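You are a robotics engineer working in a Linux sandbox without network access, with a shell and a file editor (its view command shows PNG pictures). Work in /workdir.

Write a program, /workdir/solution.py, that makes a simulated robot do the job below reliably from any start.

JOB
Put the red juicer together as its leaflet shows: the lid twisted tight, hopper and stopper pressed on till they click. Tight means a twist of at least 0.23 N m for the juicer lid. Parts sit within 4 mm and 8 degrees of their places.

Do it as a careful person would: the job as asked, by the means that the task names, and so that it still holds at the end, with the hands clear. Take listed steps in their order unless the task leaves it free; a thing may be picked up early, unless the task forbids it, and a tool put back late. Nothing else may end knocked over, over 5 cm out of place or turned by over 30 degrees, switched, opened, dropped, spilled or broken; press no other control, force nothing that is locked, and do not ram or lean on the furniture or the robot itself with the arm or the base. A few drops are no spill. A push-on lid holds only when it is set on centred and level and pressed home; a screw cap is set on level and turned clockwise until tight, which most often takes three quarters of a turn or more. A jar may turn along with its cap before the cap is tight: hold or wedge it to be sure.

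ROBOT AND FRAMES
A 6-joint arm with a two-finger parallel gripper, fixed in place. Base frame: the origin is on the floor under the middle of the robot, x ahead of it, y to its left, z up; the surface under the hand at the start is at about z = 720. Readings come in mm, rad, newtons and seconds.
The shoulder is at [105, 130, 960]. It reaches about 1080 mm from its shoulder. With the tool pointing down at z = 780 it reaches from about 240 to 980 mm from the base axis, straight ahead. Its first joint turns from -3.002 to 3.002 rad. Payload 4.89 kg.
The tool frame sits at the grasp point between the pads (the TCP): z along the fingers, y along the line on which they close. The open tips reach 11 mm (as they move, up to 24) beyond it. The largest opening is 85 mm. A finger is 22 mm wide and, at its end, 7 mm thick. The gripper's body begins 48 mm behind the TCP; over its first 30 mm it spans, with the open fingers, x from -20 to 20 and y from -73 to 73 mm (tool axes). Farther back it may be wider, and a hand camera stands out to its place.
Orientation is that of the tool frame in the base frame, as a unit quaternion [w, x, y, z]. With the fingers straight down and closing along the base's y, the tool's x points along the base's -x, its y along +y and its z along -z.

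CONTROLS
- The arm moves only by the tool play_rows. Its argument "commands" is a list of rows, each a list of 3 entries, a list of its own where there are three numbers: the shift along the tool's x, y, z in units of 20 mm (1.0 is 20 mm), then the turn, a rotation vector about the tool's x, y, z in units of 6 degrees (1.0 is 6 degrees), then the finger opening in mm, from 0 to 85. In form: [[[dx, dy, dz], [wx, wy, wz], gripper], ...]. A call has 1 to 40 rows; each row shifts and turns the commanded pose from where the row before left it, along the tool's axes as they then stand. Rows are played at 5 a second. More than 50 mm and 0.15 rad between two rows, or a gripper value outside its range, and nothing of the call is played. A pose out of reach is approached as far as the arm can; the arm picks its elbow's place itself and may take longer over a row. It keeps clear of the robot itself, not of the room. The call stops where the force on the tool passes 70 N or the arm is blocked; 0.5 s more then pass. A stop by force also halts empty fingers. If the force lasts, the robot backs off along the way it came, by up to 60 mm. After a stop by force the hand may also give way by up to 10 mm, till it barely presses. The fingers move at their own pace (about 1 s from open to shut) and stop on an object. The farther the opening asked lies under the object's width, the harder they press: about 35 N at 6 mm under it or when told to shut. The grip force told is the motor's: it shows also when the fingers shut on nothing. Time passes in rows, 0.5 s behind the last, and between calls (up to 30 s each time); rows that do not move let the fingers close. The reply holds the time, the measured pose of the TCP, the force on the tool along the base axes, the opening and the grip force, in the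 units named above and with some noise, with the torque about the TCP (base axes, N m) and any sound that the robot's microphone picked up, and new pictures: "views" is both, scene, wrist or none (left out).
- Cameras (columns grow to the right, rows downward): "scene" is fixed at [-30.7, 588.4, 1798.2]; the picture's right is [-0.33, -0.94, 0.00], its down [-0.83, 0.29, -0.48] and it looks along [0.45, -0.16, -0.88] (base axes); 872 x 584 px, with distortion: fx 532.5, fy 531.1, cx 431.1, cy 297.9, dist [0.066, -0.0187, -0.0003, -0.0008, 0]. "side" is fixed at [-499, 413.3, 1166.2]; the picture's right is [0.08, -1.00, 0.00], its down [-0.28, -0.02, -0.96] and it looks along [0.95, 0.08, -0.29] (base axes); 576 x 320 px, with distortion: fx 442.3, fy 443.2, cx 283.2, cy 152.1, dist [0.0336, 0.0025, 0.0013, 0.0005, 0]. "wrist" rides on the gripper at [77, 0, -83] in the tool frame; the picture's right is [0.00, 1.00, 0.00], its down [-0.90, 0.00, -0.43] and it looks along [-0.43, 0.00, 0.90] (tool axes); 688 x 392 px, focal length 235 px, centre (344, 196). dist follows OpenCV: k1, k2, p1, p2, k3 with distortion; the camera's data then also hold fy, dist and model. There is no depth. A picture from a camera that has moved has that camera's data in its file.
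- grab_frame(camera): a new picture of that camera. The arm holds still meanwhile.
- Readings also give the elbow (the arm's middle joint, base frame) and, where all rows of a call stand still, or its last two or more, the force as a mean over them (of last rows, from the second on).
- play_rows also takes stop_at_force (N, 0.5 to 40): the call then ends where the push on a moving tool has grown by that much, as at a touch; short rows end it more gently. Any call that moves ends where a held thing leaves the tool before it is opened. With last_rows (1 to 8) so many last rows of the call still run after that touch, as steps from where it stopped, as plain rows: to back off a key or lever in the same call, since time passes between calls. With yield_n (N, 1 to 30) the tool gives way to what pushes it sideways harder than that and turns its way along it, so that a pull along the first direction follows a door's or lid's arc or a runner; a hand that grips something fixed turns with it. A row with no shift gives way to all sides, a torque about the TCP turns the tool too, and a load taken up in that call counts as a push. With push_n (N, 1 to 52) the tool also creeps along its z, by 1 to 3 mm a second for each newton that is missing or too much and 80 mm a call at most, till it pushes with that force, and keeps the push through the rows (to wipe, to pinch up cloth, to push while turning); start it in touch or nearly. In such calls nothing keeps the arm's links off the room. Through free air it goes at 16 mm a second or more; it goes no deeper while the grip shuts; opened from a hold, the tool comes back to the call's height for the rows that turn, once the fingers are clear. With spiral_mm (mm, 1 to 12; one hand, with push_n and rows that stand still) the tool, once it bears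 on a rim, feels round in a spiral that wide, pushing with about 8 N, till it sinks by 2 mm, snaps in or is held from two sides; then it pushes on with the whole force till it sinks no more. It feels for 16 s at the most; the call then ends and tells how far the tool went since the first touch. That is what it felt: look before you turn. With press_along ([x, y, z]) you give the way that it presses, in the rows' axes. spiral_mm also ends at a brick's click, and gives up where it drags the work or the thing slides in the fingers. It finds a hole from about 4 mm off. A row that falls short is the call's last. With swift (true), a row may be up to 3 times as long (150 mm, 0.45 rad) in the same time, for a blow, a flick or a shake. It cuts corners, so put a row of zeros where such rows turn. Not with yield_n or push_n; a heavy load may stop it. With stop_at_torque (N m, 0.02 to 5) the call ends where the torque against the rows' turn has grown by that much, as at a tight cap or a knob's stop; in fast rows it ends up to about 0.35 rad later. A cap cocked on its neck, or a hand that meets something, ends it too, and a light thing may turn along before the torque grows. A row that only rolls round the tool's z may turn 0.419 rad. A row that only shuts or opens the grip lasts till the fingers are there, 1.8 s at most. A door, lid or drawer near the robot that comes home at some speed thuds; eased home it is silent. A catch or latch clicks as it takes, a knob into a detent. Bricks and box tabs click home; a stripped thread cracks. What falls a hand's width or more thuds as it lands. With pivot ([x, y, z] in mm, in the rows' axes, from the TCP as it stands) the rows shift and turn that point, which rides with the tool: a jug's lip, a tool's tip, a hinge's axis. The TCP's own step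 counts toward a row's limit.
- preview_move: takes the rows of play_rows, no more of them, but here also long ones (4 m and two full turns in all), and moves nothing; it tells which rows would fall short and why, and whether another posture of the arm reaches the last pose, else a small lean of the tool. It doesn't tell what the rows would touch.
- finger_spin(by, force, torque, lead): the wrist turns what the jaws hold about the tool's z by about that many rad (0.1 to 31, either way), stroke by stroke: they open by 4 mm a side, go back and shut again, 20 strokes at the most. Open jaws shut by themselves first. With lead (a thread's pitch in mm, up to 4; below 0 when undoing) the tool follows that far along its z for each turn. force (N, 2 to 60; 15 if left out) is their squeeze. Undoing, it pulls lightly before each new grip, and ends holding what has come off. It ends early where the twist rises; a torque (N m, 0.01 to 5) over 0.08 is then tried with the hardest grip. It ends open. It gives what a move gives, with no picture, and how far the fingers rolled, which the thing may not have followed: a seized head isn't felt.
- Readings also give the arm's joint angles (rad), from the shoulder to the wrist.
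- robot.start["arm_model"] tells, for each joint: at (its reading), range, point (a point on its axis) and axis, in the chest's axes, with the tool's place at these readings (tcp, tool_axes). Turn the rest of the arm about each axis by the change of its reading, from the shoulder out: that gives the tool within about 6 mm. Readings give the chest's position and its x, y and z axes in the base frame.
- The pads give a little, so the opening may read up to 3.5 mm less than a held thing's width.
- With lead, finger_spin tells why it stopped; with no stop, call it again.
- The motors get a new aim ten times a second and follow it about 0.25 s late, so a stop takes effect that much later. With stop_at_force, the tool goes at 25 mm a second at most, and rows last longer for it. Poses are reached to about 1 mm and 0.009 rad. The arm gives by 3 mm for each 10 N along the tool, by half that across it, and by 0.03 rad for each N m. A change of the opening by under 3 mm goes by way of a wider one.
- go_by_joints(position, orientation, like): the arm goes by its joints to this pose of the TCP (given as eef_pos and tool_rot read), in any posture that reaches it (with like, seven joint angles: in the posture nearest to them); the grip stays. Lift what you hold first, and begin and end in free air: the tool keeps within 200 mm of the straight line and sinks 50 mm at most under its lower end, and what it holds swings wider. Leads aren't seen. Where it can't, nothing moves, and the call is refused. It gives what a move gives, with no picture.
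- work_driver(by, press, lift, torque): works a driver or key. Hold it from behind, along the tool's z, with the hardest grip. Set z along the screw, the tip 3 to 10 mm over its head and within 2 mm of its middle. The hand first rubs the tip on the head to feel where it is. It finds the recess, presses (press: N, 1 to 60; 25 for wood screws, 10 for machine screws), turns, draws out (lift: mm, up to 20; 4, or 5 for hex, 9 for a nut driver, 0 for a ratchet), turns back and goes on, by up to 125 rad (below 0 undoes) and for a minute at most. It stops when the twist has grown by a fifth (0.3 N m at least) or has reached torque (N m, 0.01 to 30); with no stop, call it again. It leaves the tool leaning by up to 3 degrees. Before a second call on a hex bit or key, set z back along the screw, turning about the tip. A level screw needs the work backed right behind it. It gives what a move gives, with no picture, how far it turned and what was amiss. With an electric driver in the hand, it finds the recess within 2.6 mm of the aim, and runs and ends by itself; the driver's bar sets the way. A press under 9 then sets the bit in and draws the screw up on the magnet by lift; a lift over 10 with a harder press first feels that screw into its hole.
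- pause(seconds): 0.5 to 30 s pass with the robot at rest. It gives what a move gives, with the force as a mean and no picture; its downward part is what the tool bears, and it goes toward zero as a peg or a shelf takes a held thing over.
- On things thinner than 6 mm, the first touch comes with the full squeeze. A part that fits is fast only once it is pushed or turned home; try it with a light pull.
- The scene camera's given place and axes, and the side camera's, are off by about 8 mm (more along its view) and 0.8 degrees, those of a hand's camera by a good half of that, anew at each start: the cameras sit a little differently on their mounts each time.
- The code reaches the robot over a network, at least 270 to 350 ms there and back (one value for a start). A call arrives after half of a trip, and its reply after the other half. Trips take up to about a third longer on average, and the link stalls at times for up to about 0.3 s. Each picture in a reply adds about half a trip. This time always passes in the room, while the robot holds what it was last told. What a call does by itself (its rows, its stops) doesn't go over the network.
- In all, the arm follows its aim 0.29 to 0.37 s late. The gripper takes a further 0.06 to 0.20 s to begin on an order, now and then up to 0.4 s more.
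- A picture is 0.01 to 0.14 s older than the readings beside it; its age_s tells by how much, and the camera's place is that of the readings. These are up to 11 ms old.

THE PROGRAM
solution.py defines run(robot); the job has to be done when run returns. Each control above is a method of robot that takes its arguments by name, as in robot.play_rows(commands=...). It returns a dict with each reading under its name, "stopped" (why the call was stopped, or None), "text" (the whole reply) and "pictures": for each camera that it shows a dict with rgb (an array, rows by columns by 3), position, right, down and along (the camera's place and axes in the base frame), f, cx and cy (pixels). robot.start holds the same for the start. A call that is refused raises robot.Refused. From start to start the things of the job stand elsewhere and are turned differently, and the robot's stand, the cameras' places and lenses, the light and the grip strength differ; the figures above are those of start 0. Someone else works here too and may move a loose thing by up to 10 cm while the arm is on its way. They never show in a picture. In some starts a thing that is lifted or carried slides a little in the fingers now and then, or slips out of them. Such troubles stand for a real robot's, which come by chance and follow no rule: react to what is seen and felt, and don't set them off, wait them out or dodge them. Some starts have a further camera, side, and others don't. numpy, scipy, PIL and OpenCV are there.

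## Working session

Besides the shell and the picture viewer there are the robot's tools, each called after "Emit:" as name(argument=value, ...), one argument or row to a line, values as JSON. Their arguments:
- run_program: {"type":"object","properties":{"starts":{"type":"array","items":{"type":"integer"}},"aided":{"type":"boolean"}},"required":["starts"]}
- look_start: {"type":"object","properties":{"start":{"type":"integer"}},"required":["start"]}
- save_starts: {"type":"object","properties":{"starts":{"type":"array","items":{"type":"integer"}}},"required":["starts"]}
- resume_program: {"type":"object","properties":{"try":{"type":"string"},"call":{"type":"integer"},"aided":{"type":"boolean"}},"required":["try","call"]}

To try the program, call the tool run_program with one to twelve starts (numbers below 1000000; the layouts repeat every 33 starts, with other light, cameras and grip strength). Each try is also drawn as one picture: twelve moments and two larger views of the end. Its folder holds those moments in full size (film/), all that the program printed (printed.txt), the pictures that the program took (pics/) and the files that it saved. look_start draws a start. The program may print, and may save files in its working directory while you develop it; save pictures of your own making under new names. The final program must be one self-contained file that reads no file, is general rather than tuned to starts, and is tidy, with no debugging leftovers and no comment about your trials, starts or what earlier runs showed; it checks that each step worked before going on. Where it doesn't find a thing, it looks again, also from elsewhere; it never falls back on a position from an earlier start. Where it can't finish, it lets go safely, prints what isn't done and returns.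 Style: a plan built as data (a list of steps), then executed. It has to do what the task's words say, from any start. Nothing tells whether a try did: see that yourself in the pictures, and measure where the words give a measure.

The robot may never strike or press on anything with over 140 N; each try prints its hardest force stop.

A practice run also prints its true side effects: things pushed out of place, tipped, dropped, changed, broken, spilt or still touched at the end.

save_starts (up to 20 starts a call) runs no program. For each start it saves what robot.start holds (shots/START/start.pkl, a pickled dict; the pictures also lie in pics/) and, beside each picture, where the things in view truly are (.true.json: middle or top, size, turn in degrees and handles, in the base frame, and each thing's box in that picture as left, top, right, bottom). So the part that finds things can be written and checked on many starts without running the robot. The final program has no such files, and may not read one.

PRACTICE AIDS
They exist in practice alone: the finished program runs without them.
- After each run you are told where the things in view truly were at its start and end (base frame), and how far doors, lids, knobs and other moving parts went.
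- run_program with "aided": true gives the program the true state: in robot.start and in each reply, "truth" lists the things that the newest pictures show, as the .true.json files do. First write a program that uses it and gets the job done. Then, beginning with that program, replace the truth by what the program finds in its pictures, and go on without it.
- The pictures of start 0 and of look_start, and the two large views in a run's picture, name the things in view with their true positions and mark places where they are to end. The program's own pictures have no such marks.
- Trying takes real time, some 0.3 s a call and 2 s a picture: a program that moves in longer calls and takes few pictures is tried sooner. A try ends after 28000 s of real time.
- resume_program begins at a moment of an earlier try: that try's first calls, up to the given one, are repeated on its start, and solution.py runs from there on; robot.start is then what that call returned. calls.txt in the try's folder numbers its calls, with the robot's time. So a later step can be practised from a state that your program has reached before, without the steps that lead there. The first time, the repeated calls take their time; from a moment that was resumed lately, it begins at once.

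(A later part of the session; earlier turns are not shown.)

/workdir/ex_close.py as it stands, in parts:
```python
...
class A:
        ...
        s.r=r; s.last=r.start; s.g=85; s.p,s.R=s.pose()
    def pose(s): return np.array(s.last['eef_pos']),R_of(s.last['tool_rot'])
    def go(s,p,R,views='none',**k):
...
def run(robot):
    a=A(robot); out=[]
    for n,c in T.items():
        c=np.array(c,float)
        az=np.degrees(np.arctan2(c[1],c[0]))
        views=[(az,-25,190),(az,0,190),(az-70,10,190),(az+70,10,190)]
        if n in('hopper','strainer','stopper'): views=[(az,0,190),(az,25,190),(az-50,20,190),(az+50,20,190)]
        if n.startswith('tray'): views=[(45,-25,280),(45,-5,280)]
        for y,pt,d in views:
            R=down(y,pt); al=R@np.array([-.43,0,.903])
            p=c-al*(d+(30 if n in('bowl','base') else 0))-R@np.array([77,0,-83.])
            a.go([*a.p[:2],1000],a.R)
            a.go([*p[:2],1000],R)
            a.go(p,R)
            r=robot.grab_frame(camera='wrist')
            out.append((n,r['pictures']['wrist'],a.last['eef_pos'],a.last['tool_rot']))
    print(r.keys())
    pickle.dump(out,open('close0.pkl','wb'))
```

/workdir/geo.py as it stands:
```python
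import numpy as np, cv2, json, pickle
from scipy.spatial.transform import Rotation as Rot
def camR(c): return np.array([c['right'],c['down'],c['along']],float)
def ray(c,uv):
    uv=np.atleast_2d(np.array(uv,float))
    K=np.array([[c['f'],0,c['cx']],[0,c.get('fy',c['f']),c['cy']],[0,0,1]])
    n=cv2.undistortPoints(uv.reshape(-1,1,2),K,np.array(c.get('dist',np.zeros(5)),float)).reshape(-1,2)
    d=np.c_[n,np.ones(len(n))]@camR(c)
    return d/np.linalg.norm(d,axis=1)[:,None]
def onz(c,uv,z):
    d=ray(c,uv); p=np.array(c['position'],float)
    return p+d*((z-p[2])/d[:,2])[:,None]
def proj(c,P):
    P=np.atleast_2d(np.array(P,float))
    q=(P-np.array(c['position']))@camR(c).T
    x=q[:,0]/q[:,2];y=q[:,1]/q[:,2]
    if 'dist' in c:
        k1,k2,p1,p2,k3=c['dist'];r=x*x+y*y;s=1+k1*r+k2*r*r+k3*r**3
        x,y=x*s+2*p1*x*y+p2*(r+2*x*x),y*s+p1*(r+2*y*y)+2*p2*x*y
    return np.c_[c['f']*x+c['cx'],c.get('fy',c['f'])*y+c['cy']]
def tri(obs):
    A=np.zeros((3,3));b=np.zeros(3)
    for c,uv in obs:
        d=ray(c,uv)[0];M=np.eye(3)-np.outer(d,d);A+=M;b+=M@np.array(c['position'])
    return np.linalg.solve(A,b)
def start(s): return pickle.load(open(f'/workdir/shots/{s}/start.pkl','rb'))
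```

View /workdir/v/a.png

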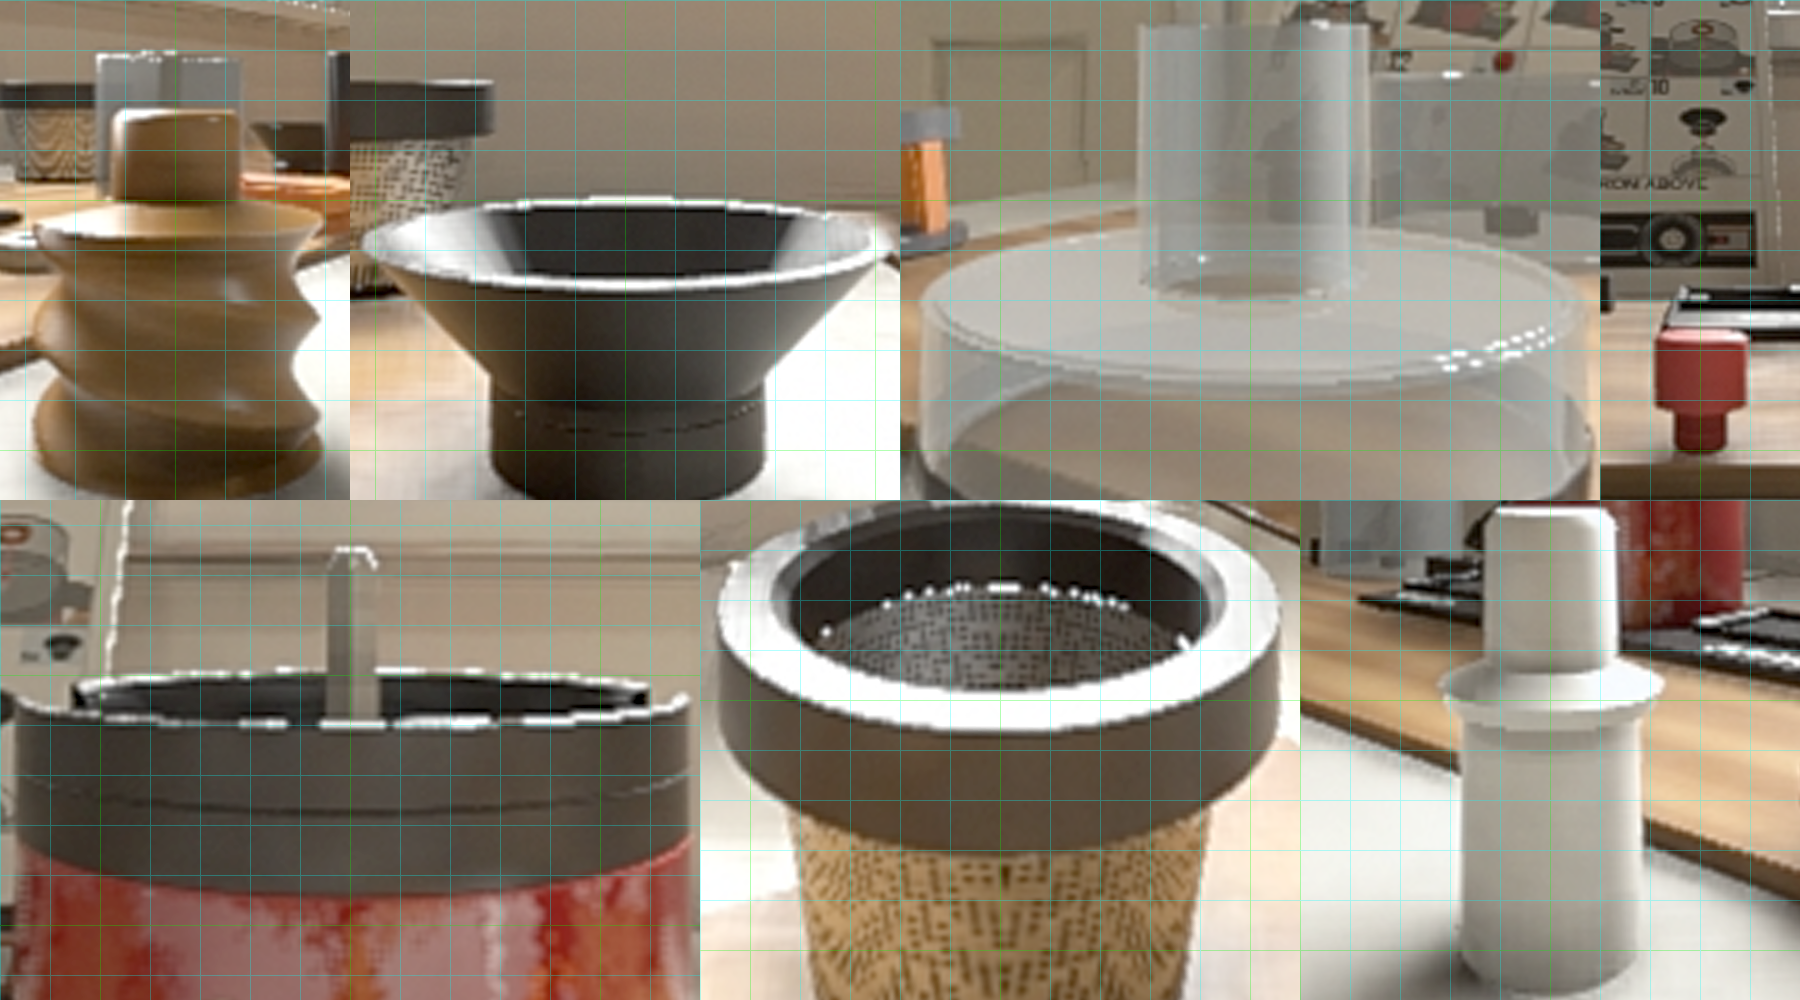

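View /workdir/v/b.png

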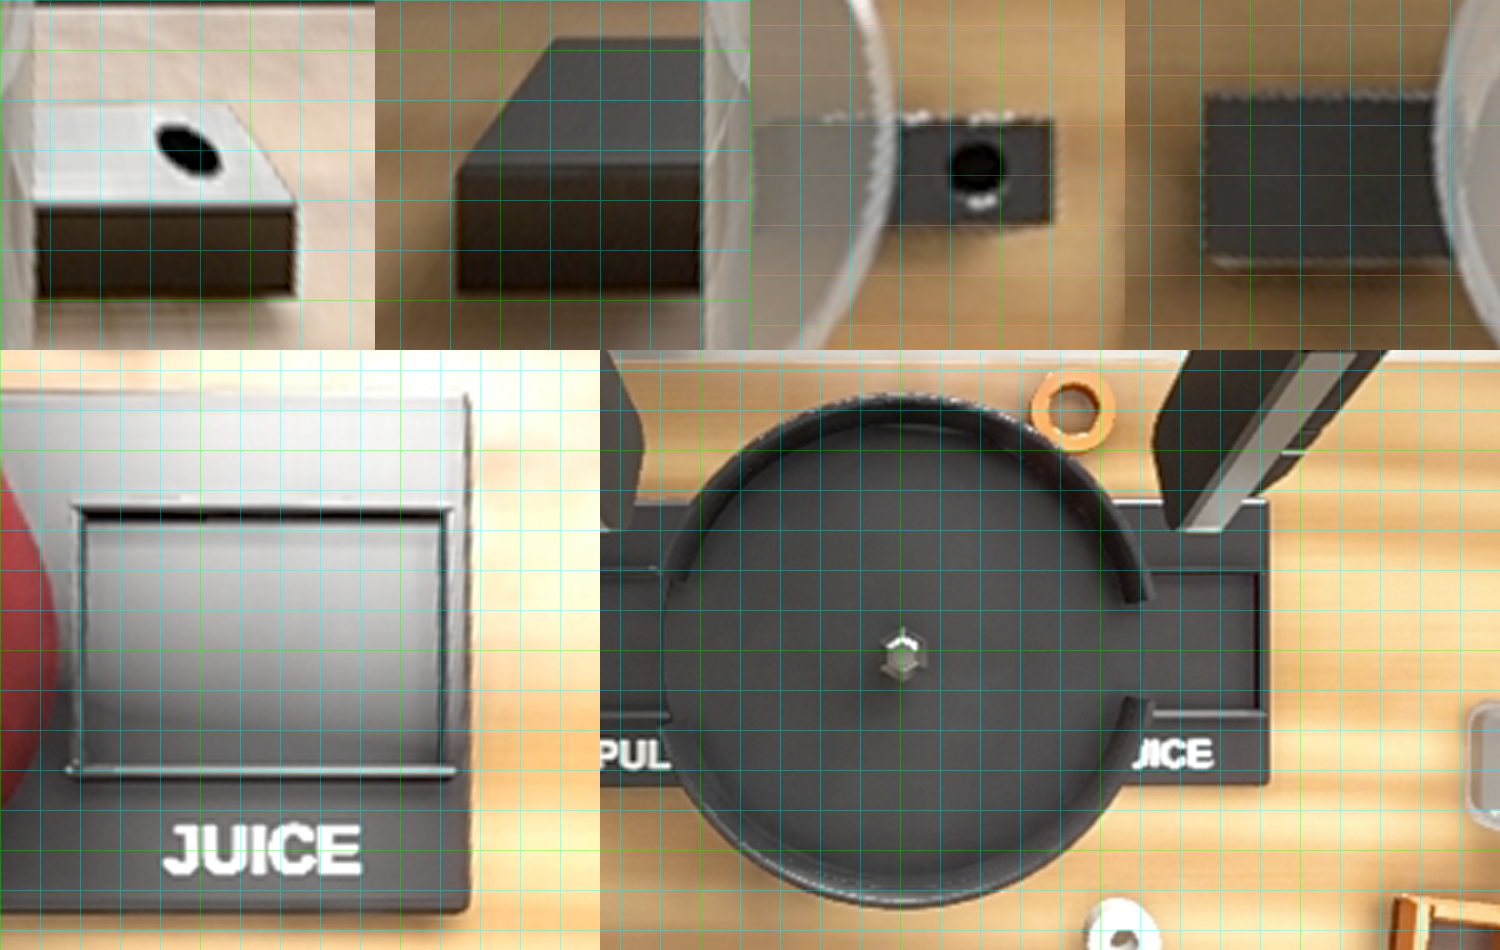

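```bash
cd /workdir; python3 - <<'E'
from geo import *
out=[]
for s in (3,9,12,17,22,24,28,32,13,14,10,20):
    d=start(s);c=d['pictures']['scene'];p=np.array(d['eef_pos'])
    dd=p-c['position'];ex=np.array([dd[1],-dd[0],0]);ex/=np.linalg.norm(ex)
    u=proj(c,p+[0,0,100])[0]
    if u[1]<40 or len(out)==6: continue
    xs=np.arange(-130,130,.5);ys=np.arange(270,-40,-.5);X,Y=np.meshgrid(xs,ys)
    uv=proj(c,p+X.reshape(-1,1)*ex+Y.reshape(-1,1)*[0,0,1]).reshape(*X.shape,2).astype(np.float32)
    im=cv2.remap(c['rgb'][...,::-1],uv[...,0],uv[...,1],cv2.INTER_CUBIC);im=(255*(im/255)**.55).astype(np.uint8)
    for x in range(-250,300,50):
        cv2.line(im,((x+130)*2,0),((x+130)*2,2000),(0,255,0));cv2.line(im,(0,(270-x)*2),(2000,(270-x)*2),(0,255,0))
    q=d['tool_rot'];R=Rot.from_quat([*q[1:],q[0]]).as_matrix()
    cv2.putText(im,f'{s} right={(ex@R).round(1)} el={np.degrees(np.arcsin(-dd[2]/np.linalg.norm(dd))):.0f}',(2,20),0,.6,(0,0,255),2);out.append(im)
while len(out)<6: out.append(out[0]*0)
cv2.imwrite('v/a.png',np.vstack([np.hstack(out[:3]),np.hstack(out[3:6])]))
E
```

```text
(no output)
```

View /workdir/v/a.png

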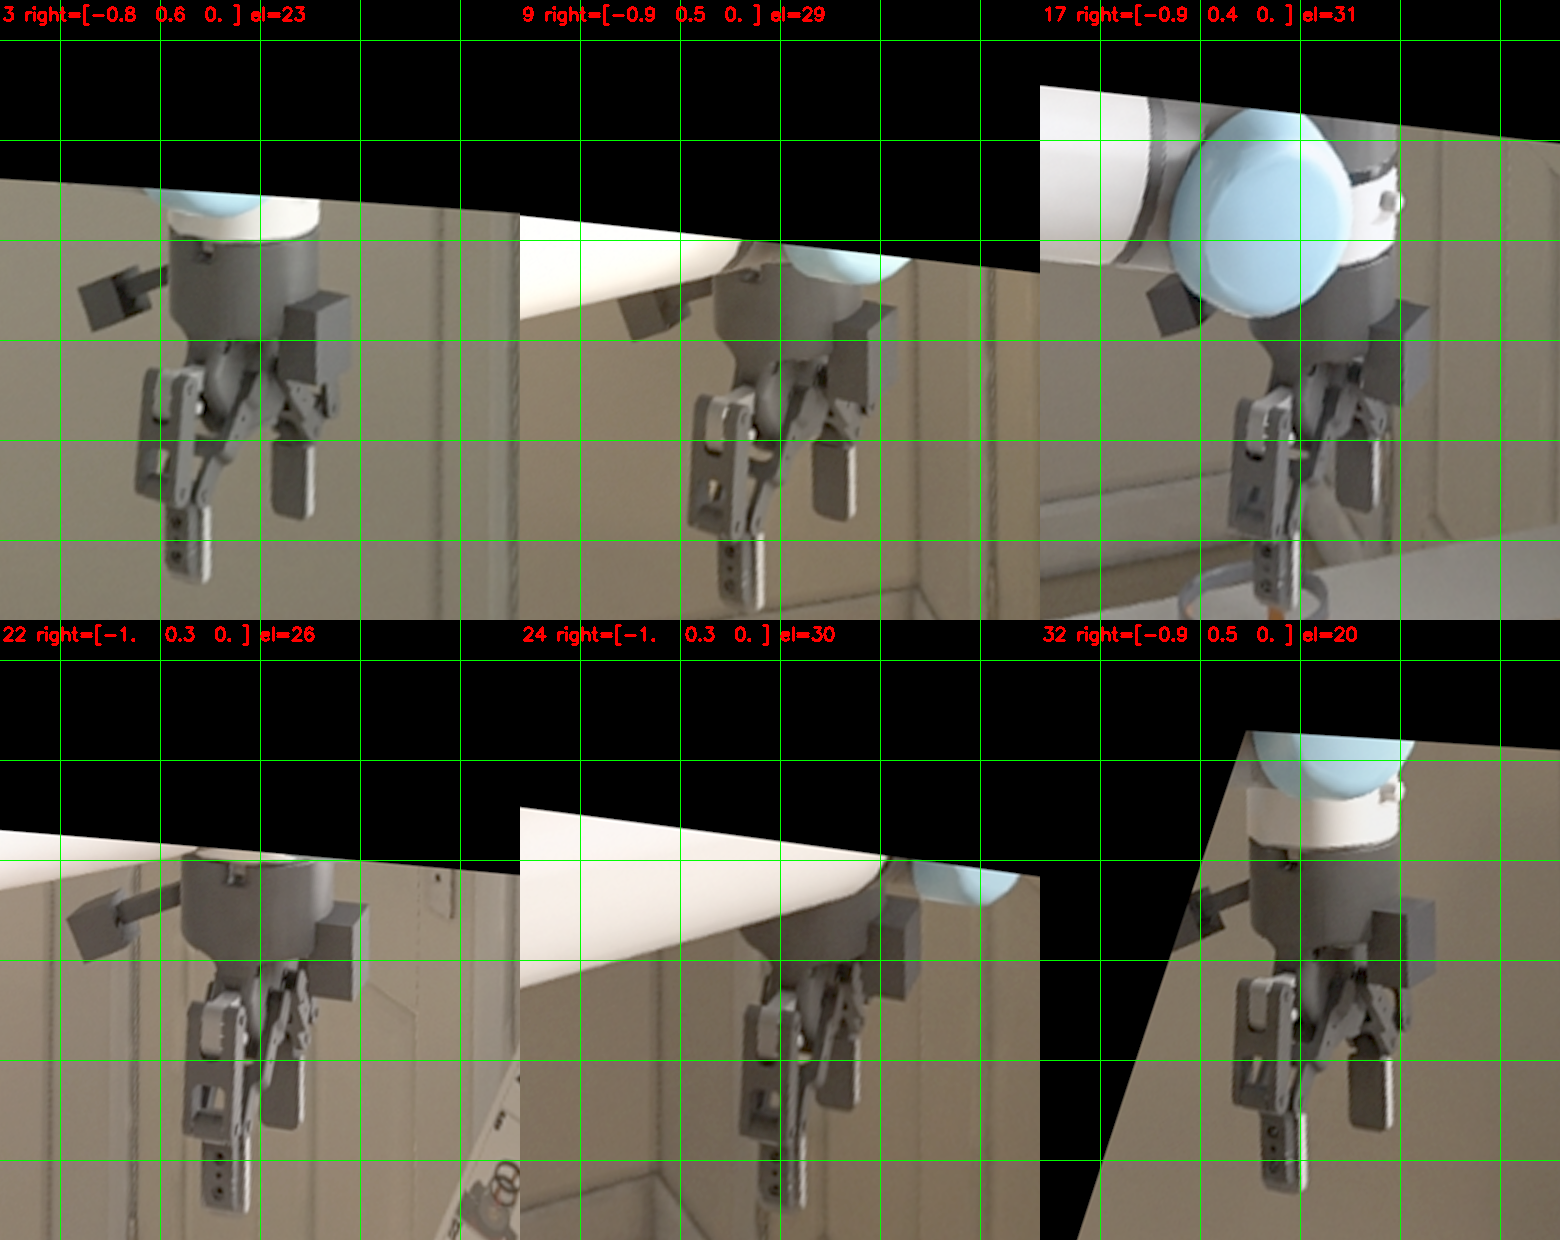

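```bash
mkdir -p /workdir/src; cd /workdir; cat > src/a_shapes.py <<'E'
"""Put the slow juicer together in the order of its leaflet.

Each part is known by its shape. The program finds it by fitting the edges of that shape to
pictures of the hand camera, chooses a grip that suits both where the part lies and where it
goes, measures it again in the fingers, sets it down by touch and looks whether it sits.

Lengths are in mm. A pose is a 4 x 4 matrix in the base frame. A part's own frame has its
origin in the middle of its foot and z upward.
"""
from dataclasses import dataclass

import cv2
import numpy as np
from scipy.ndimage import maximum_filter
from scipy.spatial.transform import Rotation

UP = np.array([0.0, 0.0, 1.0])
BOARD = 8.0  # thickness of the board on which the juicer stands


class Trouble(Exception):
    """A step did not go as it should."""


# ---------------------------------------------------------------- poses

def pose(position=(0, 0, 0), axes=None):
    result = np.eye(4)
    result[:3, 3] = position
    if axes is not None:
        result[:3, :3] = axes
    return result


def shift(x=0.0, y=0.0, z=0.0):
    return pose((x, y, z))


def turn(axis, degrees):
    return pose(axes=Rotation.from_euler(axis, degrees, degrees=True).as_matrix())


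def spin(vector):
    return cv2.Rodrigues(np.asarray(vector, float))[0]


def inverse(frame):
    return pose(-frame[:3, 3] @ frame[:3, :3], frame[:3, :3].T)


def carry(frame, points):
    return np.asarray(points, float) @ frame[:3, :3].T + frame[:3, 3]


def length(vectors):
    return np.sqrt(np.sum(np.square(vectors), axis=-1))


def unit(vectors):
    return vectors / (length(vectors)[..., None] + 1e-12)


def angle(a, b):
    return np.degrees(np.arccos(np.clip(np.sum(unit(a) * unit(b), axis=-1), -1, 1)))


def heading(vector):
    return np.degrees(np.arctan2(vector[1], vector[0]))


def swing(start, end):
    """The shortest rotation that takes one direction to another."""
    return spin(unit(np.cross(start, end)) * np.radians(angle(start, end)))


# ---------------------------------------------------------------- shapes

class Solid:
    """A profile of (r, z) corners, swept round an axis or round a rectangle of half sizes `core`."""

    CELL = 0.5

    def __init__(self, profile, core=(0, 0), at=(0, 0), square=False, clear=False):
        self.core, self.at = np.array(core, float), np.array(at, float)
        self.square, self.clear = square, clear
        corners = np.array(profile, float)
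        self.top_corner = corners.max(0)
        self.profile = corners.copy()
        corners[corners[:, 0] == 0, 0] = -min(core) - 20
        self.low = corners.min(0) - 6
        r, z = np.meshgrid(*(np.arange(a, b + 6, self.CELL) for a, b in zip(self.low, corners.max(0))),
                           indexing="ij")
        outline = corners.astype(np.float32)
        self.table = -np.array([cv2.pointPolygonTest(outline, point, True)
                                for point in zip(r.ravel(), z.ravel())], np.float32).reshape(r.shape)

    def distance(self, points):
        x = np.abs(points[..., 0] - self.at[0]) - self.core[0]
        y = np.abs(points[..., 1] - self.at[1]) - self.core[1]
        r = np.maximum(x, y)
        if not self.square:
            r = np.hypot(np.maximum(x, 0), np.maximum(y, 0)) + np.minimum(r, 0)
        i, j = (r - self.low[0]) / self.CELL, (points[..., 2] - self.low[1]) / self.CELL
        row, column = np.clip(i, 0, self.table.shape[0] - 1), np.clip(j, 0, self.table.shape[1] - 1)
        return (self.table[(row + 0.5).astype(int), (column + 0.5).astype(int)]
                + np.hypot(i - row, j - column) * self.CELL)

    def skin(self, step=9.0):
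        closed = np.vstack([self.profile, self.profile[:1]])
        rings = [ring(r, z, self.core, self.at, self.square, step)[:, :3]
                 for a, b in zip(closed, closed[1:]) if a[0] or b[0]
                 for r, z in np.linspace(a, b, int(length(b - a) / step) + 1, endpoint=False)]
        return np.vstack(rings)


def line(start, end, step=3.0):
    """Edge samples as rows of position and direction."""
    start, end = np.array(start, float), np.array(end, float)
    count = max(2, int(length(end - start) / step))
    along = (np.arange(count)[:, None] + 0.5) / count
    return np.hstack([start + along * (end - start), np.tile(unit(end - start), (count, 1))])


def ring(r, z, core=(0, 0), at=(0, 0), square=False, step=3.0):
    """Edge samples of a level circle, or of a rectangle with round or square corners."""
    a, b = core
    pieces = []
    if not square:
        count = 4 * int(np.clip(np.pi * r / 2 / step, 2 if a else 6, 18))
        t = (np.arange(count) + 0.5) * 2 * np.pi / count
        c, s = np.cos(t), np.sin(t)
        pieces.append(np.c_[r * c + a * np.sign(c), r * s + b * np.sign(s), 0 * t + z, -s, c, 0 * t])
    if a:
        x, y = (a + r, b + r) if square else (a, b)
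        for side in (-1, 1):
            pieces.append(line((-x, side * (b + r), z), (x, side * (b + r), z), step))
            pieces.append(line((side * (a + r), -y, z), (side * (a + r), y, z), step))
    return np.vstack(pieces) + [at[0], at[1], 0, 0, 0, 0]


def rings(corners, **sweep):
    return np.vstack([ring(r, z, **sweep) for r, z in corners])


def post(r, low, high, inner=0.0):
    return [(inner, low), (r, low), (r, high), (inner, high)]


@dataclass
class Shape:
    solids: list
    edges: np.ndarray     # sharp edges
    flanks: tuple = ()    # round walls, whose outline depends on the view: (r, z, r, z[, x, y])
    paint: tuple = ()     # a colour and points that have it
    repeats: int = 0      # after which turn, in degrees, it looks the same again; 0 if it is round

    def __post_init__(self):
        self.skin = np.vstack([solid.skin() for solid in self.solids])
        self.height = self.skin[:, 2].max()
        self.radius = length(self.skin[:, :2]).max()
        self.middle = np.array([0, 0, self.height / 2])
        self.reach = length(self.skin - self.middle).max()

    def distance(self, points):
        return np.min([solid.distance(points) for solid in self.solids], axis=0)

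    def hides(self, points, eye):
        """Which points the shape hides from an eye, both given in the shape's frame."""
        hidden = np.zeros(len(points), bool)
        opaque = [solid for solid in self.solids if not solid.clear]
        way = unit(eye - points)
        nearest = np.sum((self.middle - points) * way, axis=1)
        near = length(points + np.maximum(nearest, 0)[:, None] * way - self.middle) < self.reach
        if opaque and near.any():
            steps = np.maximum(nearest[near] - self.reach, 0)[:, None] + np.arange(1.5, 2 * self.reach, 1.7)
            rays = points[near, None] + steps[..., None] * way[near, None]
            for solid in opaque:
                hidden[near] |= solid.distance(rays).min(axis=1) < -0.55
        return hidden

    def outline(self, eye):
        """All edges, with the outlines that the round walls have for this eye."""
        pieces = [self.edges]
        for r0, z0, r1, z1, *at in self.flanks:
            at = np.array([*(at or (0, 0)), 0.0])
            x, y, z = eye - at
            cosine = (r0 + (r1 - r0) * (z - z0) / (z1 - z0)) / (np.hypot(x, y) + 1e-6)
            if abs(cosine) < 0.9:
                for side in (-1, 1):
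                    t = np.arctan2(y, x) + side * np.arccos(cosine)
                    out = np.array([np.cos(t), np.sin(t), 0])
                    pieces.append(line(at + r0 * out + z0 * UP, at + r1 * out + z1 * UP, 2.5))
        return np.vstack(pieces)


POCKET = 115.0       # from the juicer's axis to the middle of a pocket in its tray
SPOUT_HOLE = 95.0    # from the bowl's axis to the hole for the stopper


def beaker(clear):
    sweep = dict(core=(32, 19))
    wall = Solid([(0, 0), (10, 0), (10, 88), (7.5, 88), (7.5, 3), (0, 3)], clear=clear, **sweep)
    corners = [(10, 3, 10, 85, x, y) for x in (-32, 32) for y in (-19, 19)]
    return Shape([wall], rings([(9.7, 87.6), (7.5, 87.8), (9.6, 0.5)], **sweep), corners,
                 ("clear" if clear else "dark", rings([(7.4, 50), (7.4, 70), (10.1, 45)], step=9, **sweep)), 180)


def juicer_base():
    tray, pocket = dict(core=(128, 26), square=True), dict(core=(33, 20), square=True)
    solids = [Solid([(0, 8), (64, 8), (64, 135), (0, 135)]), Solid(post(64, 135, 146.5, 60.4)),
              Solid(post(5, 135, 175)), Solid(post(40, 0, 8), **tray)]
    collar = rings([(63.7, 146.3), (61.8, 146.5), (60.4, 135)])
    edges = [collar[np.abs(collar[:, 1]) > 21], rings([(64, 123), (64, 8)]),
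             rings([(39.7, 7.7), (40, 0)], step=5, **tray)]
    for x in (-POCKET, POCKET):
        solids.append(Solid(post(14, 8, 13, 10.5), at=(x, 0), **pocket))
        edges.append(rings([(11.9, 13)], at=(x, 0), step=5, **pocket))
    return Shape(solids, np.vstack(edges), [(64, 10, 64, 144), (4.7, 138, 4.7, 172)],
                 ("red", rings([(64.1, 40), (64.1, 90)], step=12)), 360)


def juicer_bowl():
    juice, pulp = dict(core=(22, 5), at=(83, 0), square=True), dict(core=(22, 11), at=(-83, 0), square=True)
    solids = [Solid([(7, 0), (59, 0), (59, 68), (56, 68), (56, 4), (7, 4)], clear=True),
              Solid(post(10, 0, 16, 7)), Solid(post(5, 0, 18), **juice), Solid(post(5, 0, 27), **pulp)]
    spouts = np.vstack([rings([(5, 18), (5, 0)], **juice), rings([(5, 27), (5, 0)], **pulp)])
    spouts = spouts[np.abs(spouts[:, 0]) > 61]
    edges = [rings([(58.8, 68), (56, 68), (59, 0), (10, 16)]), spouts, ring(5.5, 18, at=(SPOUT_HOLE, 0))]
    return Shape(solids, np.vstack(edges), [(59, 3, 59, 65)], ("dark", line((-105, 0, 27), (-70, 0, 27))), 360)


def round_shape(profile, edges, flanks, colour, painted, clear=False):
    return Shape([Solid(profile, clear=clear)], rings(edges), flanks, (colour, rings(painted, step=9)))


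def froth_sieve():
    sweep = dict(core=(27, 14), square=True)
    frame = Solid([(7.5, 0), (11, 0), (11, 14), (15, 14), (15, 22), (10, 22), (7.5, 19)], **sweep)
    return Shape([frame], rings([(15, 21.7), (7.6, 19), (7.6, 2.5), (15, 14)], **sweep), (),
                 ("orange", ring(12, 22, step=8, **sweep)), 180)


SHAPES = {
    "base": juicer_base(),
    "pulp cup": beaker(clear=False),
    "juice jug": beaker(clear=True),
    "froth sieve": froth_sieve(),
    "bowl": juicer_bowl(),
    "hub seal": round_shape(post(18.7, 0, 10, 11.5), [(18.7, 10), (11.6, 10), (18.6, 0), (11.6, 0)], (),
                            "orange", [(15, 10)]),
    "wiper frame": Shape([Solid(post(53.5, 43, 53, 48.3)), Solid(post(53.5, 0, 9, 48.3))],
                         rings([(53.5, 53), (48.3, 52), (48.3, 43), (53.5, 43), (48.3, 9), (53.5, 9),
                                (48.3, 0), (52.5, 0)]), (), ("grey", rings([(51, 53)], step=9))),
    "strainer": round_shape([(32, 0), (34.5, 0), (42, 56), (53.7, 56), (53.7, 75), (44.2, 75), (41.3, 72), (41, 56)],
                            [(53.6, 75), (44.2, 75), (41.3, 72), (53.7, 56), (34.5, 0), (32, 1)],
                            [(53.7, 57, 53.7, 74), (34.8, 2, 42, 54)], "dark", [(41.1, 64), (53.8, 65)]),
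    "auger": round_shape([(0, 0), (28.5, 0), (28.5, 46.5), (13, 50), (13, 66.5), (11.5, 68), (0, 68)],
                         [(28.7, 46.7), (12, 67.5), (13, 50), (28.7, 1.5)], [(13, 51, 13, 66)],
                         "amber", [(6, 68), (21, 48.5)]),
    "lid": round_shape([(61, 0), (64, 0), (64, 35), (23, 35), (23, 85), (19, 85), (19, 32), (61, 32)],
                       [(63.7, 35), (22.8, 85), (19.1, 85), (19, 34), (64, 0), (64, 5)],
                       [(23, 37, 23, 83), (64, 6, 64, 33)], "clear", [(42, 35)], clear=True),
    "hopper": round_shape([(23.5, 0), (27, 0), (27, 19), (51, 44), (47, 44), (22, 19), (19.2, 19), (19.2, 14),
                           (23.5, 14)], [(50.8, 44), (46.9, 44), (19.2, 18.7), (27, 0)],
                          [(27, 1, 27, 18), (28, 20, 50, 43)], "dark", [(35, 32), (27.1, 9)]),
    "pusher": round_shape([(0, 0), (18, 0), (18, 52), (22.5, 52), (22.5, 55), (13, 56), (13, 86), (11.3, 88), (0, 88)],
                          [(22.5, 54.5), (11.6, 88), (18, 1), (22.5, 52)], [(18, 3, 18, 50), (13, 58, 13, 85)],
                          "white", [(6, 88), (18.1, 25), (13.1, 72)]),
    "stopper": round_shape([(0, 0), (5.3, 0), (5.3, 9), (9.3, 9), (9.3, 22), (8.4, 23), (0, 23)],
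                           [(8.9, 22.7), (9.1, 9.2), (5, 0.3)], [(9.3, 10, 9.3, 22), (5.3, 1, 5.3, 8)],
                           "red", [(4, 23), (9.4, 16)]),
}


# ---------------------------------------------------------------- the hand

def tip_reach(opening):
    """How far the finger tips reach beyond the TCP at this opening."""
    return np.sqrt(57.0 ** 2 - (opening / 2 - 5) ** 2) - 32.5


def hand_boxes(opening):
    """The fingers and the hand as rows of (low corner, high corner) in the tool frame."""
    y, tip = opening / 2, tip_reach(opening)
    finger = [((-11, y, tip - 38), (11, y + 7, tip)),
              ((-8, y + 7, tip - 38), (8, y + 12, tip - 12)),
              ((-18, max(y - 8, 0), tip - 60), (18, y + 28, tip - 38)),
              ((-20, 0.3 * y, -80), (20, 54 + 0.45 * y, tip - 58))]
    mirrored = [((a[0], -b[1], a[2]), (b[0], -a[1], b[2])) for a, b in finger]
    body = [((-32, -38, -92), (32, 38, -66)), ((-38, -38, -190), (38, 38, -92)),
            ((-57, -16, -122), (-35, 16, -68))]
    return np.array(finger + mirrored + body, float)


def hand_skin(opening):
    """Points on the hand and on its camera, in the tool frame."""
    boxes = [*hand_boxes(opening), np.array([(38, -16, -122), (103, 16, -72)])]
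    points = []
    for index, (low, high) in enumerate(boxes):
        step = 6 if index in (0, 4) else 11 if index < 8 else 17
        grid = np.stack(np.meshgrid(*(np.linspace(a, b, int((b - a) / step) + 2) for a, b in zip(low, high))), -1)
        grid = grid.reshape(-1, 3)
        points.append(grid[((grid == low) | (grid == high)).any(axis=1)])
    return np.vstack(points)
E
cat > src/b_sight.py <<'E'


# ---------------------------------------------------------------- pictures

LENS = np.array([77.0, 0.0, -83.0])                                          # in the tool frame
LENS_AXES = np.array([[0, -0.9028, -0.4301], [1, 0, 0], [0, -0.4301, 0.9028]])  # right, down, along


def edge_tensor(rgb):
    """Products xx, xy, yy of the colour gradients, in units of a faint but clear edge."""
    image = np.sqrt(rgb.astype(np.float32) + 6) * 16
    gx, gy = cv2.Scharr(image, -1, 1, 0, scale=1 / 32), cv2.Scharr(image, -1, 0, 1, scale=1 / 32)
    mean = np.full((1, 3), 1 / 3, np.float32)
    tensor = cv2.merge([cv2.transform(product, mean) for product in (gx * gx, gx * gy, gy * gy)])
    grain = np.sqrt(np.percentile((tensor[..., 0] + tensor[..., 2])[::3, ::3], 35))
    return tensor / np.float32(1.5 + 1.5 * grain) ** 2


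def sample(image, pixels):
    pixels = pixels.astype(np.float32)
    return cv2.remap(image, pixels[..., 0], pixels[..., 1], cv2.INTER_LINEAR, borderMode=cv2.BORDER_REPLICATE)


class View:
    """A picture of the hand camera. `mount` is the camera's pose on the tool, shared by all views."""

    def __init__(self, picture, position, opening, mount):
        axes = np.array([picture["right"], picture["down"], picture["along"]], float).T
        self.tool = pose(position, Rotation.from_matrix(axes @ LENS_AXES.T).as_matrix())
        self.rgb, self.opening, self.mount = picture["rgb"], opening, mount
        self.focal = picture["f"]
        self.centre = np.array([picture["cx"], picture["cy"]]) - 0.5
        self.size = np.array(self.rgb.shape[1::-1])
        self.tensor = edge_tensor(self.rgb)

    @property
    def camera(self):
        return self.tool @ self.mount

    def pixels(self, local):
        return local[..., :2] / np.maximum(local[..., 2:], 1) * self.focal + self.centre

    def project(self, points):
        return self.pixels(carry(inverse(self.camera), points))

    def shows(self, points):
        """Which points lie in the picture and not behind the hand."""
        pixels = self.project(points)
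        inside = np.all((pixels > 3) & (pixels < self.size - 4), axis=-1)
        eye = self.mount[:3, 3]
        way = carry(inverse(self.tool), points) - eye + 1e-9
        boxes = hand_boxes(self.opening) + [[-1.2], [1.2]]
        a, b = (boxes[:, 0, None] - eye) / way, (boxes[:, 1, None] - eye) / way
        enter, leave = np.minimum(a, b).max(axis=-1), np.maximum(a, b).min(axis=-1)
        return inside & ~np.any((enter < leave) & (enter > 0) & (enter < 1), axis=0)

    def free(self):
        """A mask of the pixels that do not show the hand."""
        mask = np.ones(self.rgb.shape[:2], np.uint8)
        for low, high in hand_boxes(self.opening)[:9] + [[-2], [2]]:
            corners = np.stack(np.meshgrid(*zip(low, high)), -1).reshape(-1, 3)
            pixels = self.pixels(carry(inverse(self.mount), corners))
            cv2.fillConvexPoly(mask, cv2.convexHull(np.clip(pixels, -5000, 5000).astype(np.int32)), 0)
        return mask

    def visible(self, shape, frame, samples, others):
        """Those of a shape's samples that the picture can show."""
        eye = self.camera[:3, 3]
        samples = samples[self.shows(carry(frame, samples[:, :3]))]
        for other, place in [(shape, frame), *others]:
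            back = inverse(place)
            samples = samples[~other.hides(carry(back @ frame, samples[:, :3]), carry(back, eye))]
        return samples

    def edges(self, shape, frame, others):
        return self.visible(shape, frame, shape.outline(carry(inverse(frame), self.camera[:3, 3])), others)

    def match(self, edges, frame, spread):
        """Look across each edge sample for the picture's edges, within about `spread` pixels.

        Gives the samples in the camera's frame, the change of their pixel offset per mm that they
        move, the offsets to the edges found and how clear those are (0 to 1).
        """
        into = inverse(self.camera) @ frame
        local = carry(into, edges[:, :3])
        pixels = self.pixels(local)
        along = unit(self.pixels(local + 0.2 * edges[:, 3:] @ into[:3, :3].T) - pixels)
        nx, ny = -along[:, 1:], along[:, :1]
        stride = max(0.7, spread / 5)
        count = int(2.5 * spread / stride) + 2
        steps = np.arange(-count, count + 1) * stride
        xx, xy, yy = np.moveaxis(sample(self.tensor, pixels[:, None] + steps[:, None] * np.c_[nx, ny][:, None]), -1, 0)
        across = np.maximum(xx * nx * nx + 2 * xy * nx * ny + yy * ny * ny, 0)
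        size = np.sqrt(across)
        before, peak, after = size[:, :-2], size[:, 1:-1], size[:, 2:]
        offsets = steps[1:-1] + stride * np.clip((after - before) / (2 * (2 * peak - before - after) + 1e-6), -1, 1)
        aligned = (across / (xx + yy + 1e-3))[:, 1:-1] ** 4
        weights = ((peak > before) & (peak >= after)) * aligned * peak ** 2 / (peak ** 2 + 1.5)
        weights = weights * np.exp(-0.5 * (offsets / spread) ** 2)
        pull = weights ** 2 * np.sqrt(np.minimum(peak, 8))
        offset = np.sum(pull * offsets, axis=1) / (pull.sum(axis=1) + 1e-9)
        depth = np.maximum(local[:, 2:], 1)
        slope = np.c_[nx, ny, -(nx * local[:, :1] + ny * local[:, 1:2]) / depth] * self.focal / depth
        return local, slope, offset, weights.max(axis=1)


# ---------------------------------------------------------------- fitting a shape to pictures

LOOSE = (30, 30, 30, 30, 30, 30)


def fit(shape, frame, views, others=(), start=8.0, slack=LOOSE, slack_axes=None, calibrate=False):
    """Move a shape till its edges lie on those of the pictures; gives its pose and the match (0 to 1).

    `start` is how many pixels it may be off. `slack` tells how far it is likely to shift along (mm)
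    and turn about (degrees) the base's axes, or `slack_axes`. With `calibrate`, the camera's mount
    is corrected as well.
    """
    frame = frame.copy()
    axes = np.eye(3) if slack_axes is None else slack_axes
    prior = 1 / np.square(np.r_[slack[:3], np.radians(slack[3:]), [8] * 3, [0.012] * 3])
    free = 12 if calibrate else 6
    moved = np.zeros(12)
    spreads = np.r_[np.geomspace(max(start, 1.0), 0.9, 3 + int(3 * np.log2(max(start, 1.0)))), 0.8, 0.8]
    for index, spread in enumerate(spreads):
        if index % 4 == 0:
            edges = [view.edges(shape, frame, others) for view in views]
        pivot = carry(frame, shape.middle)
        matrix, vector = np.diag(prior), -prior * moved
        for view, seen in zip(views, edges):
            if len(seen) < 5:
                continue
            local, slope, offset, weight = view.match(seen, frame, spread)
            world = slope @ view.camera[:3, :3].T
            lever = carry(frame, seen[:, :3]) - pivot
            rows = np.hstack([world @ axes, np.cross(lever, world) @ axes, -slope, -np.cross(local, slope)])
            weight = weight / (4 + spread ** 2)
            matrix += rows.T @ (rows * weight[:, None])
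            vector += rows.T @ (offset * weight)
        step = np.zeros(12)
        step[:free] = np.linalg.solve(matrix[:free, :free], vector[:free])
        moved += step
        frame = shift(*(pivot + axes @ step[:3])) @ pose(axes=spin(axes @ step[3:6])) @ shift(*-pivot) @ frame
        if calibrate:
            views[0].mount[:] = views[0].mount @ pose(step[6:9], spin(step[9:]))
    return frame, agreement(shape, frame, views, others)


def agreement(shape, frame, views, others=()):
    """The share of a shape's edges that the pictures show where they should be."""
    found, expected = 0.0, 15.0
    for view in views:
        seen = view.edges(shape, frame, others)
        if len(seen) >= 5:
            found += view.match(seen, frame, 0.9)[3].sum()
            expected += len(seen)
    return found / expected
E
cat > src/d_arm.py <<'E'


# ---------------------------------------------------------------- the arm

class Kinematics:
    """The six-joint arm in the posture of its start, elbow up."""

    def __init__(self, start):
        model = start["arm_model"]
        points = np.array(model["point"]) + start["chest position"]
        side = np.array(model["axis"][1])
        self.foot = points[0]
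        self.offset = (points[5] - self.foot) @ side
        flat = points - np.outer(points @ side, side)
        self.upper, self.fore = length(flat[3] - flat[1]), length(flat[4] - flat[3])
        to_tool = np.array(model["tcp"]) - model["point"][5]
        self.wrist, self.hand = abs(to_tool @ model["axis"][5]), abs(to_tool @ model["axis"][6])
        self.roll_limit = np.degrees(model["range"][6][1])

    def joints(self, positions, pointing):
        """The arm's sideways axis, the axis of its fifth joint, and the places of the wrist's joints."""
        centre = positions - self.hand * pointing
        x, y = (centre - self.foot)[..., 0], (centre - self.foot)[..., 1]
        first = np.arctan2(y, x) - np.arcsin(np.clip(self.offset / np.hypot(x, y), -1, 1))
        side = np.stack([-np.sin(first), np.cos(first), 0 * first], -1)
        fifth = unit(np.cross(side, pointing))
        return side, fifth, centre, centre + self.wrist * fifth

    def roll(self, tools):
        """The last joint's angle in degrees; at 0 the camera is on the robot's side."""
        fifth = self.joints(tools[..., :3, 3], tools[..., :3, 2])[1]
        return np.degrees(np.arctan2(-np.sum(fifth * tools[..., :3, 1], -1), np.sum(fifth * tools[..., :3, 0], -1)))

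    def tool(self, position, pointing, roll):
        fifth = self.joints(position, pointing)[1]
        return pose(position, np.c_[fifth, np.cross(pointing, fifth), pointing]) @ turn("z", roll)

    def margin(self, tools):
        """How far poses are from the arm's limits, roughly in mm; negative beyond them."""
        pointing = tools[..., :3, 2]
        side, fifth, _, joint = self.joints(tools[..., :3, 3], pointing)
        ahead = np.cross(side, UP)
        out, up = np.sum((joint - self.foot) * ahead, -1), joint[..., 2] - self.foot[2]
        span = np.hypot(out, up)
        bend = np.arccos(np.clip((span ** 2 + self.fore ** 2 - self.upper ** 2) / (2 * span * self.fore), -1, 1))
        forearm = np.degrees(np.arctan2(up, out) - bend)
        wrist = np.degrees(np.arctan2(-fifth[..., 2], -np.sum(fifth * ahead, -1)))
        return np.min([self.upper + self.fore - 9 - span, out - 215,
                       3 * (self.roll_limit - 6 - np.abs(self.roll(tools))),
                       3 * (angle(pointing, side) - 28), 3 * (angle(pointing, -side) - 28),
                       3 * (wrist - forearm + 50), 3 * (150 - wrist + forearm)], axis=0)

    def wrist_balls(self, tools):
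        """Centres of balls, about 62 mm in radius, that hold the wrist's housings."""
        side, fifth, centre, joint = self.joints(tools[..., :3, 3], tools[..., :3, 2])
        return np.stack([centre, centre + 40 * tools[..., :3, 2], joint, joint - 65 * side, joint - 130 * side], -2)

    def between(self, start, end, step=40.0, degrees=8.0):
        """Poses from one to another, the last joint turning the way that its range allows."""
        rolls = self.roll(start), self.roll(end)
        turned = angle(start[:3, 2], end[:3, 2]) + abs(rolls[1] - rolls[0])
        count = int(max(length(end[:3, 3] - start[:3, 3]) / step, turned / degrees)) + 1
        tilt = cv2.Rodrigues(swing(start[:3, 2], end[:3, 2]))[0].ravel()
        return [self.tool(start[:3, 3] + t * (end[:3, 3] - start[:3, 3]), spin(t * tilt) @ start[:3, 2],
                          rolls[0] + t * (rolls[1] - rolls[0])) for t in np.arange(1, count + 1) / count]


class Arm:
    """Moves the tool through poses and keeps the newest readings."""

    def __init__(self, robot):
        self.robot, self.kinematics = robot, Kinematics(robot.start)
        self.mount = pose(LENS, LENS_AXES)
        self.opening = 85.0
        self.note(robot.start)
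        self.aim = self.tool.copy()

    def note(self, reply):
        self.reply = reply
        w, x, y, z = reply["tool_rot"]
        self.tool = pose(reply["eef_pos"], Rotation.from_quat([x, y, z, w]).as_matrix())
        self.width, self.stopped = reply["gripper_width"], reply["stopped"]
        self.force = np.array(reply.get("mean force", reply["wrist_force"]))
        picture = reply["pictures"].get("wrist")
        self.view = picture and View(picture, reply["eef_pos"], self.width, self.mount)
        if picture:
            self.tool = self.view.tool

    def rows(self, poses):
        rows, last = [], self.aim
        for target in poses:
            step = inverse(last) @ target
            rotation = Rotation.from_matrix(step[:3, :3]).as_rotvec(degrees=True)
            count = int(max(length(step[:3, 3]) / 48, length(rotation) / 8.4)) + 1
            for index in range(count):
                way = step[:3, 3] @ spin(np.radians(rotation) * index / count)
                rows.append([(way / count / 20).tolist(), (rotation / count / 6).tolist(), float(self.opening)])
            last = target
        return rows

    def follow(self, poses, look=False, **options):
        """Pass through the poses; gives False if the arm was stopped on the way."""
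        rows = self.rows([*poses, poses[-1]] if look else poses)
        for first in range(0, len(rows), 40):
            views = "wrist" if look and first + 40 >= len(rows) else "none"
            self.note(self.robot.play_rows(commands=rows[first:first + 40], views=views, **options))
            if self.stopped:
                self.aim = self.tool.copy()
                return False
        self.aim = poses[-1].copy()
        if length(self.tool[:3, 3] - self.aim[:3, 3]) > 4 or options.get("push_n"):
            self.aim = self.tool.copy()
        return True

    def look(self):
        self.follow([self.aim], look=True)
        return self.view
E
cat > build.py <<'E'
import sys,glob
parts=sorted(glob.glob('/workdir/src/*.py'))
s=''.join(open(p).read() for p in parts)
open('/workdir/core.py','w').write(s)
for extra in sys.argv[1:]: s+='\n\n'+open(extra).read()
open('/workdir/solution.py','w').write(s)
E
python3 build.py; cat > dev.py <<'E'
from core import *
import pickle
def overlay(view,shape,frame,others=(),size=400,half=None,label=''):
    e=view.edges(shape,frame,others)
    c=view.project(carry(frame,shape.middle)[None])[0]
    d=length(view.camera[:3,3]-carry(frame,shape.middle))
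    half=half or max(22,1.25*shape.reach/d*235); k=size/2/half
    M=np.array([[k,0,size/2-k*c[0]],[0,k,size/2-k*c[1]]])
    im=cv2.warpAffine(view.rgb[...,::-1],M,(size,size),flags=cv2.INTER_CUBIC); im=(255*(im/255)**.75).astype(np.uint8)
    if len(e)>4:
        w=view.match(e,frame,.9)[3]
        for p,x in zip(view.project(carry(frame,e[:,:3])),w):
            q=M@[*p,1]; cv2.circle(im,(int(q[0]*8),int(q[1]*8)),9,(0,255,0) if x>.35 else (255,0,255),-1,cv2.LINE_AA,3)
    cv2.putText(im,label,(2,14),0,.5,(0,0,0),3);cv2.putText(im,label,(2,14),0,.5,(0,255,255),1)
    return im
def sheet(ims,n,path='/workdir/v/a.png'):
    ims=list(ims)
    while len(ims)%n: ims.append(ims[0]*0)
    cv2.imwrite(path,np.vstack([np.hstack(ims[i:i+n]) for i in range(0,len(ims),n)]))
def desc(T): return f"{T[0,3]:.1f},{T[1,3]:.1f},{T[2,3]:.1f} y{heading(T[:3,0]):.1f} t{angle(T[:3,2],UP):.1f}"
E
cat > t1.py <<'E'
import time;t=time.time()
from dev import *
print('import',time.time()-t)
o=pickle.load(open('runs/004_start0/close0.pkl','rb'))
mount=pose(LENS,LENS_AXES)
D={}
for n,c,p,q in o: D.setdefault(n,[]).append(View(c,c['position']-np.array([-.8,.1,1.5])-np.array([c['right'],c['down'],c['along']]).T@LENS_AXES.T@LENS,85,mount))
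B=shift(565,408,728)@turn('z',-43)
t=time.time();B,s=fit(SHAPES['base'],B,D['base']+D['trayp']+D['trayj'],start=14,slack=(30,30,5,.01,.01,10),calibrate=True);print(desc(B),s,time.time()-t)
d=inverse(pose(LENS,LENS_AXES))@mount;print(d[:3,3],-cv2.Rodrigues(d[:3,:3])[0].ravel()*200)
T={'jug':('juice jug',598,168,120),'cup':('pulp cup',664,32,-67),'sieve':('froth sieve',409,267,20),'bowl':('bowl',400,665,-45),'seal':('hub seal',762,366,0),'wiper':('wiper frame',165,616,0),'strainer':('strainer',877,317,0),'auger':('auger',470,181,0),'pusher':('pusher',368,358,0),'lid':('lid',293,500,0),'hopper':('hopper',999,165,0),'stopper':('stopper',780,69,0)}
ims=[overlay(D['base'][1],SHAPES['base'],B),overlay(D['base'][2],SHAPES['base'],B)]
for k,(n,x,y,a) in T.items():
    t=time.time();F,s=fit(SHAPES[n],shift(x+3,y-2,724)@turn('z',a+3),D[k]);print(n,desc(F),round(s,2),round(time.time()-t,2))
    ims.append(overlay(D[k][2],SHAPES[n],F,label=n))
v=D['cup'][0];ims.append(cv2.resize((v.rgb*(.5+.5*v.free()[...,None])).astype(np.uint8)[:,:392,::-1],(400,400)))
sheet(ims,4)
E
python3 t1.py
```

```text
import 0.5537617206573486
571.1,401.4,728.5 y-45.1 t0.0 0.6417880262356486 1.986375093460083
[ 8.1868611  -1.18125526  0.39790948] [ 0.91185671 -0.63130116 -0.81326298]
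juice jug 596.4,167.4,728.3 y120.4 t0.9 0.32 0.06
pulp cup 663.4,31.5,728.6 y-66.7 t0.7 0.43 0.09
froth sieve 409.9,268.8,727.2 y20.1 t9.8 0.72 0.05
bowl 398.1,666.3,728.3 y-45.1 t0.5 0.56 0.16
hub seal 762.3,365.9,727.9 y3.1 t2.4 0.67 0.02
wiper frame 164.4,615.9,727.4 y3.0 t0.4 0.61 0.11
strainer 872.8,312.5,725.4 y4.2 t8.7 0.68 0.08
auger 473.4,184.5,725.2 y-3.3 t9.6 0.59 0.04
pusher 368.2,358.3,728.6 y10.3 t0.2 0.67 0.04
lid 293.2,499.7,727.7 y3.1 t0.4 0.43 0.05
hopper 994.5,163.7,725.7 y5.6 t11.9 0.65 0.05
stopper 779.4,68.0,728.0 y7.0 t1.8 0.6 0.02
```

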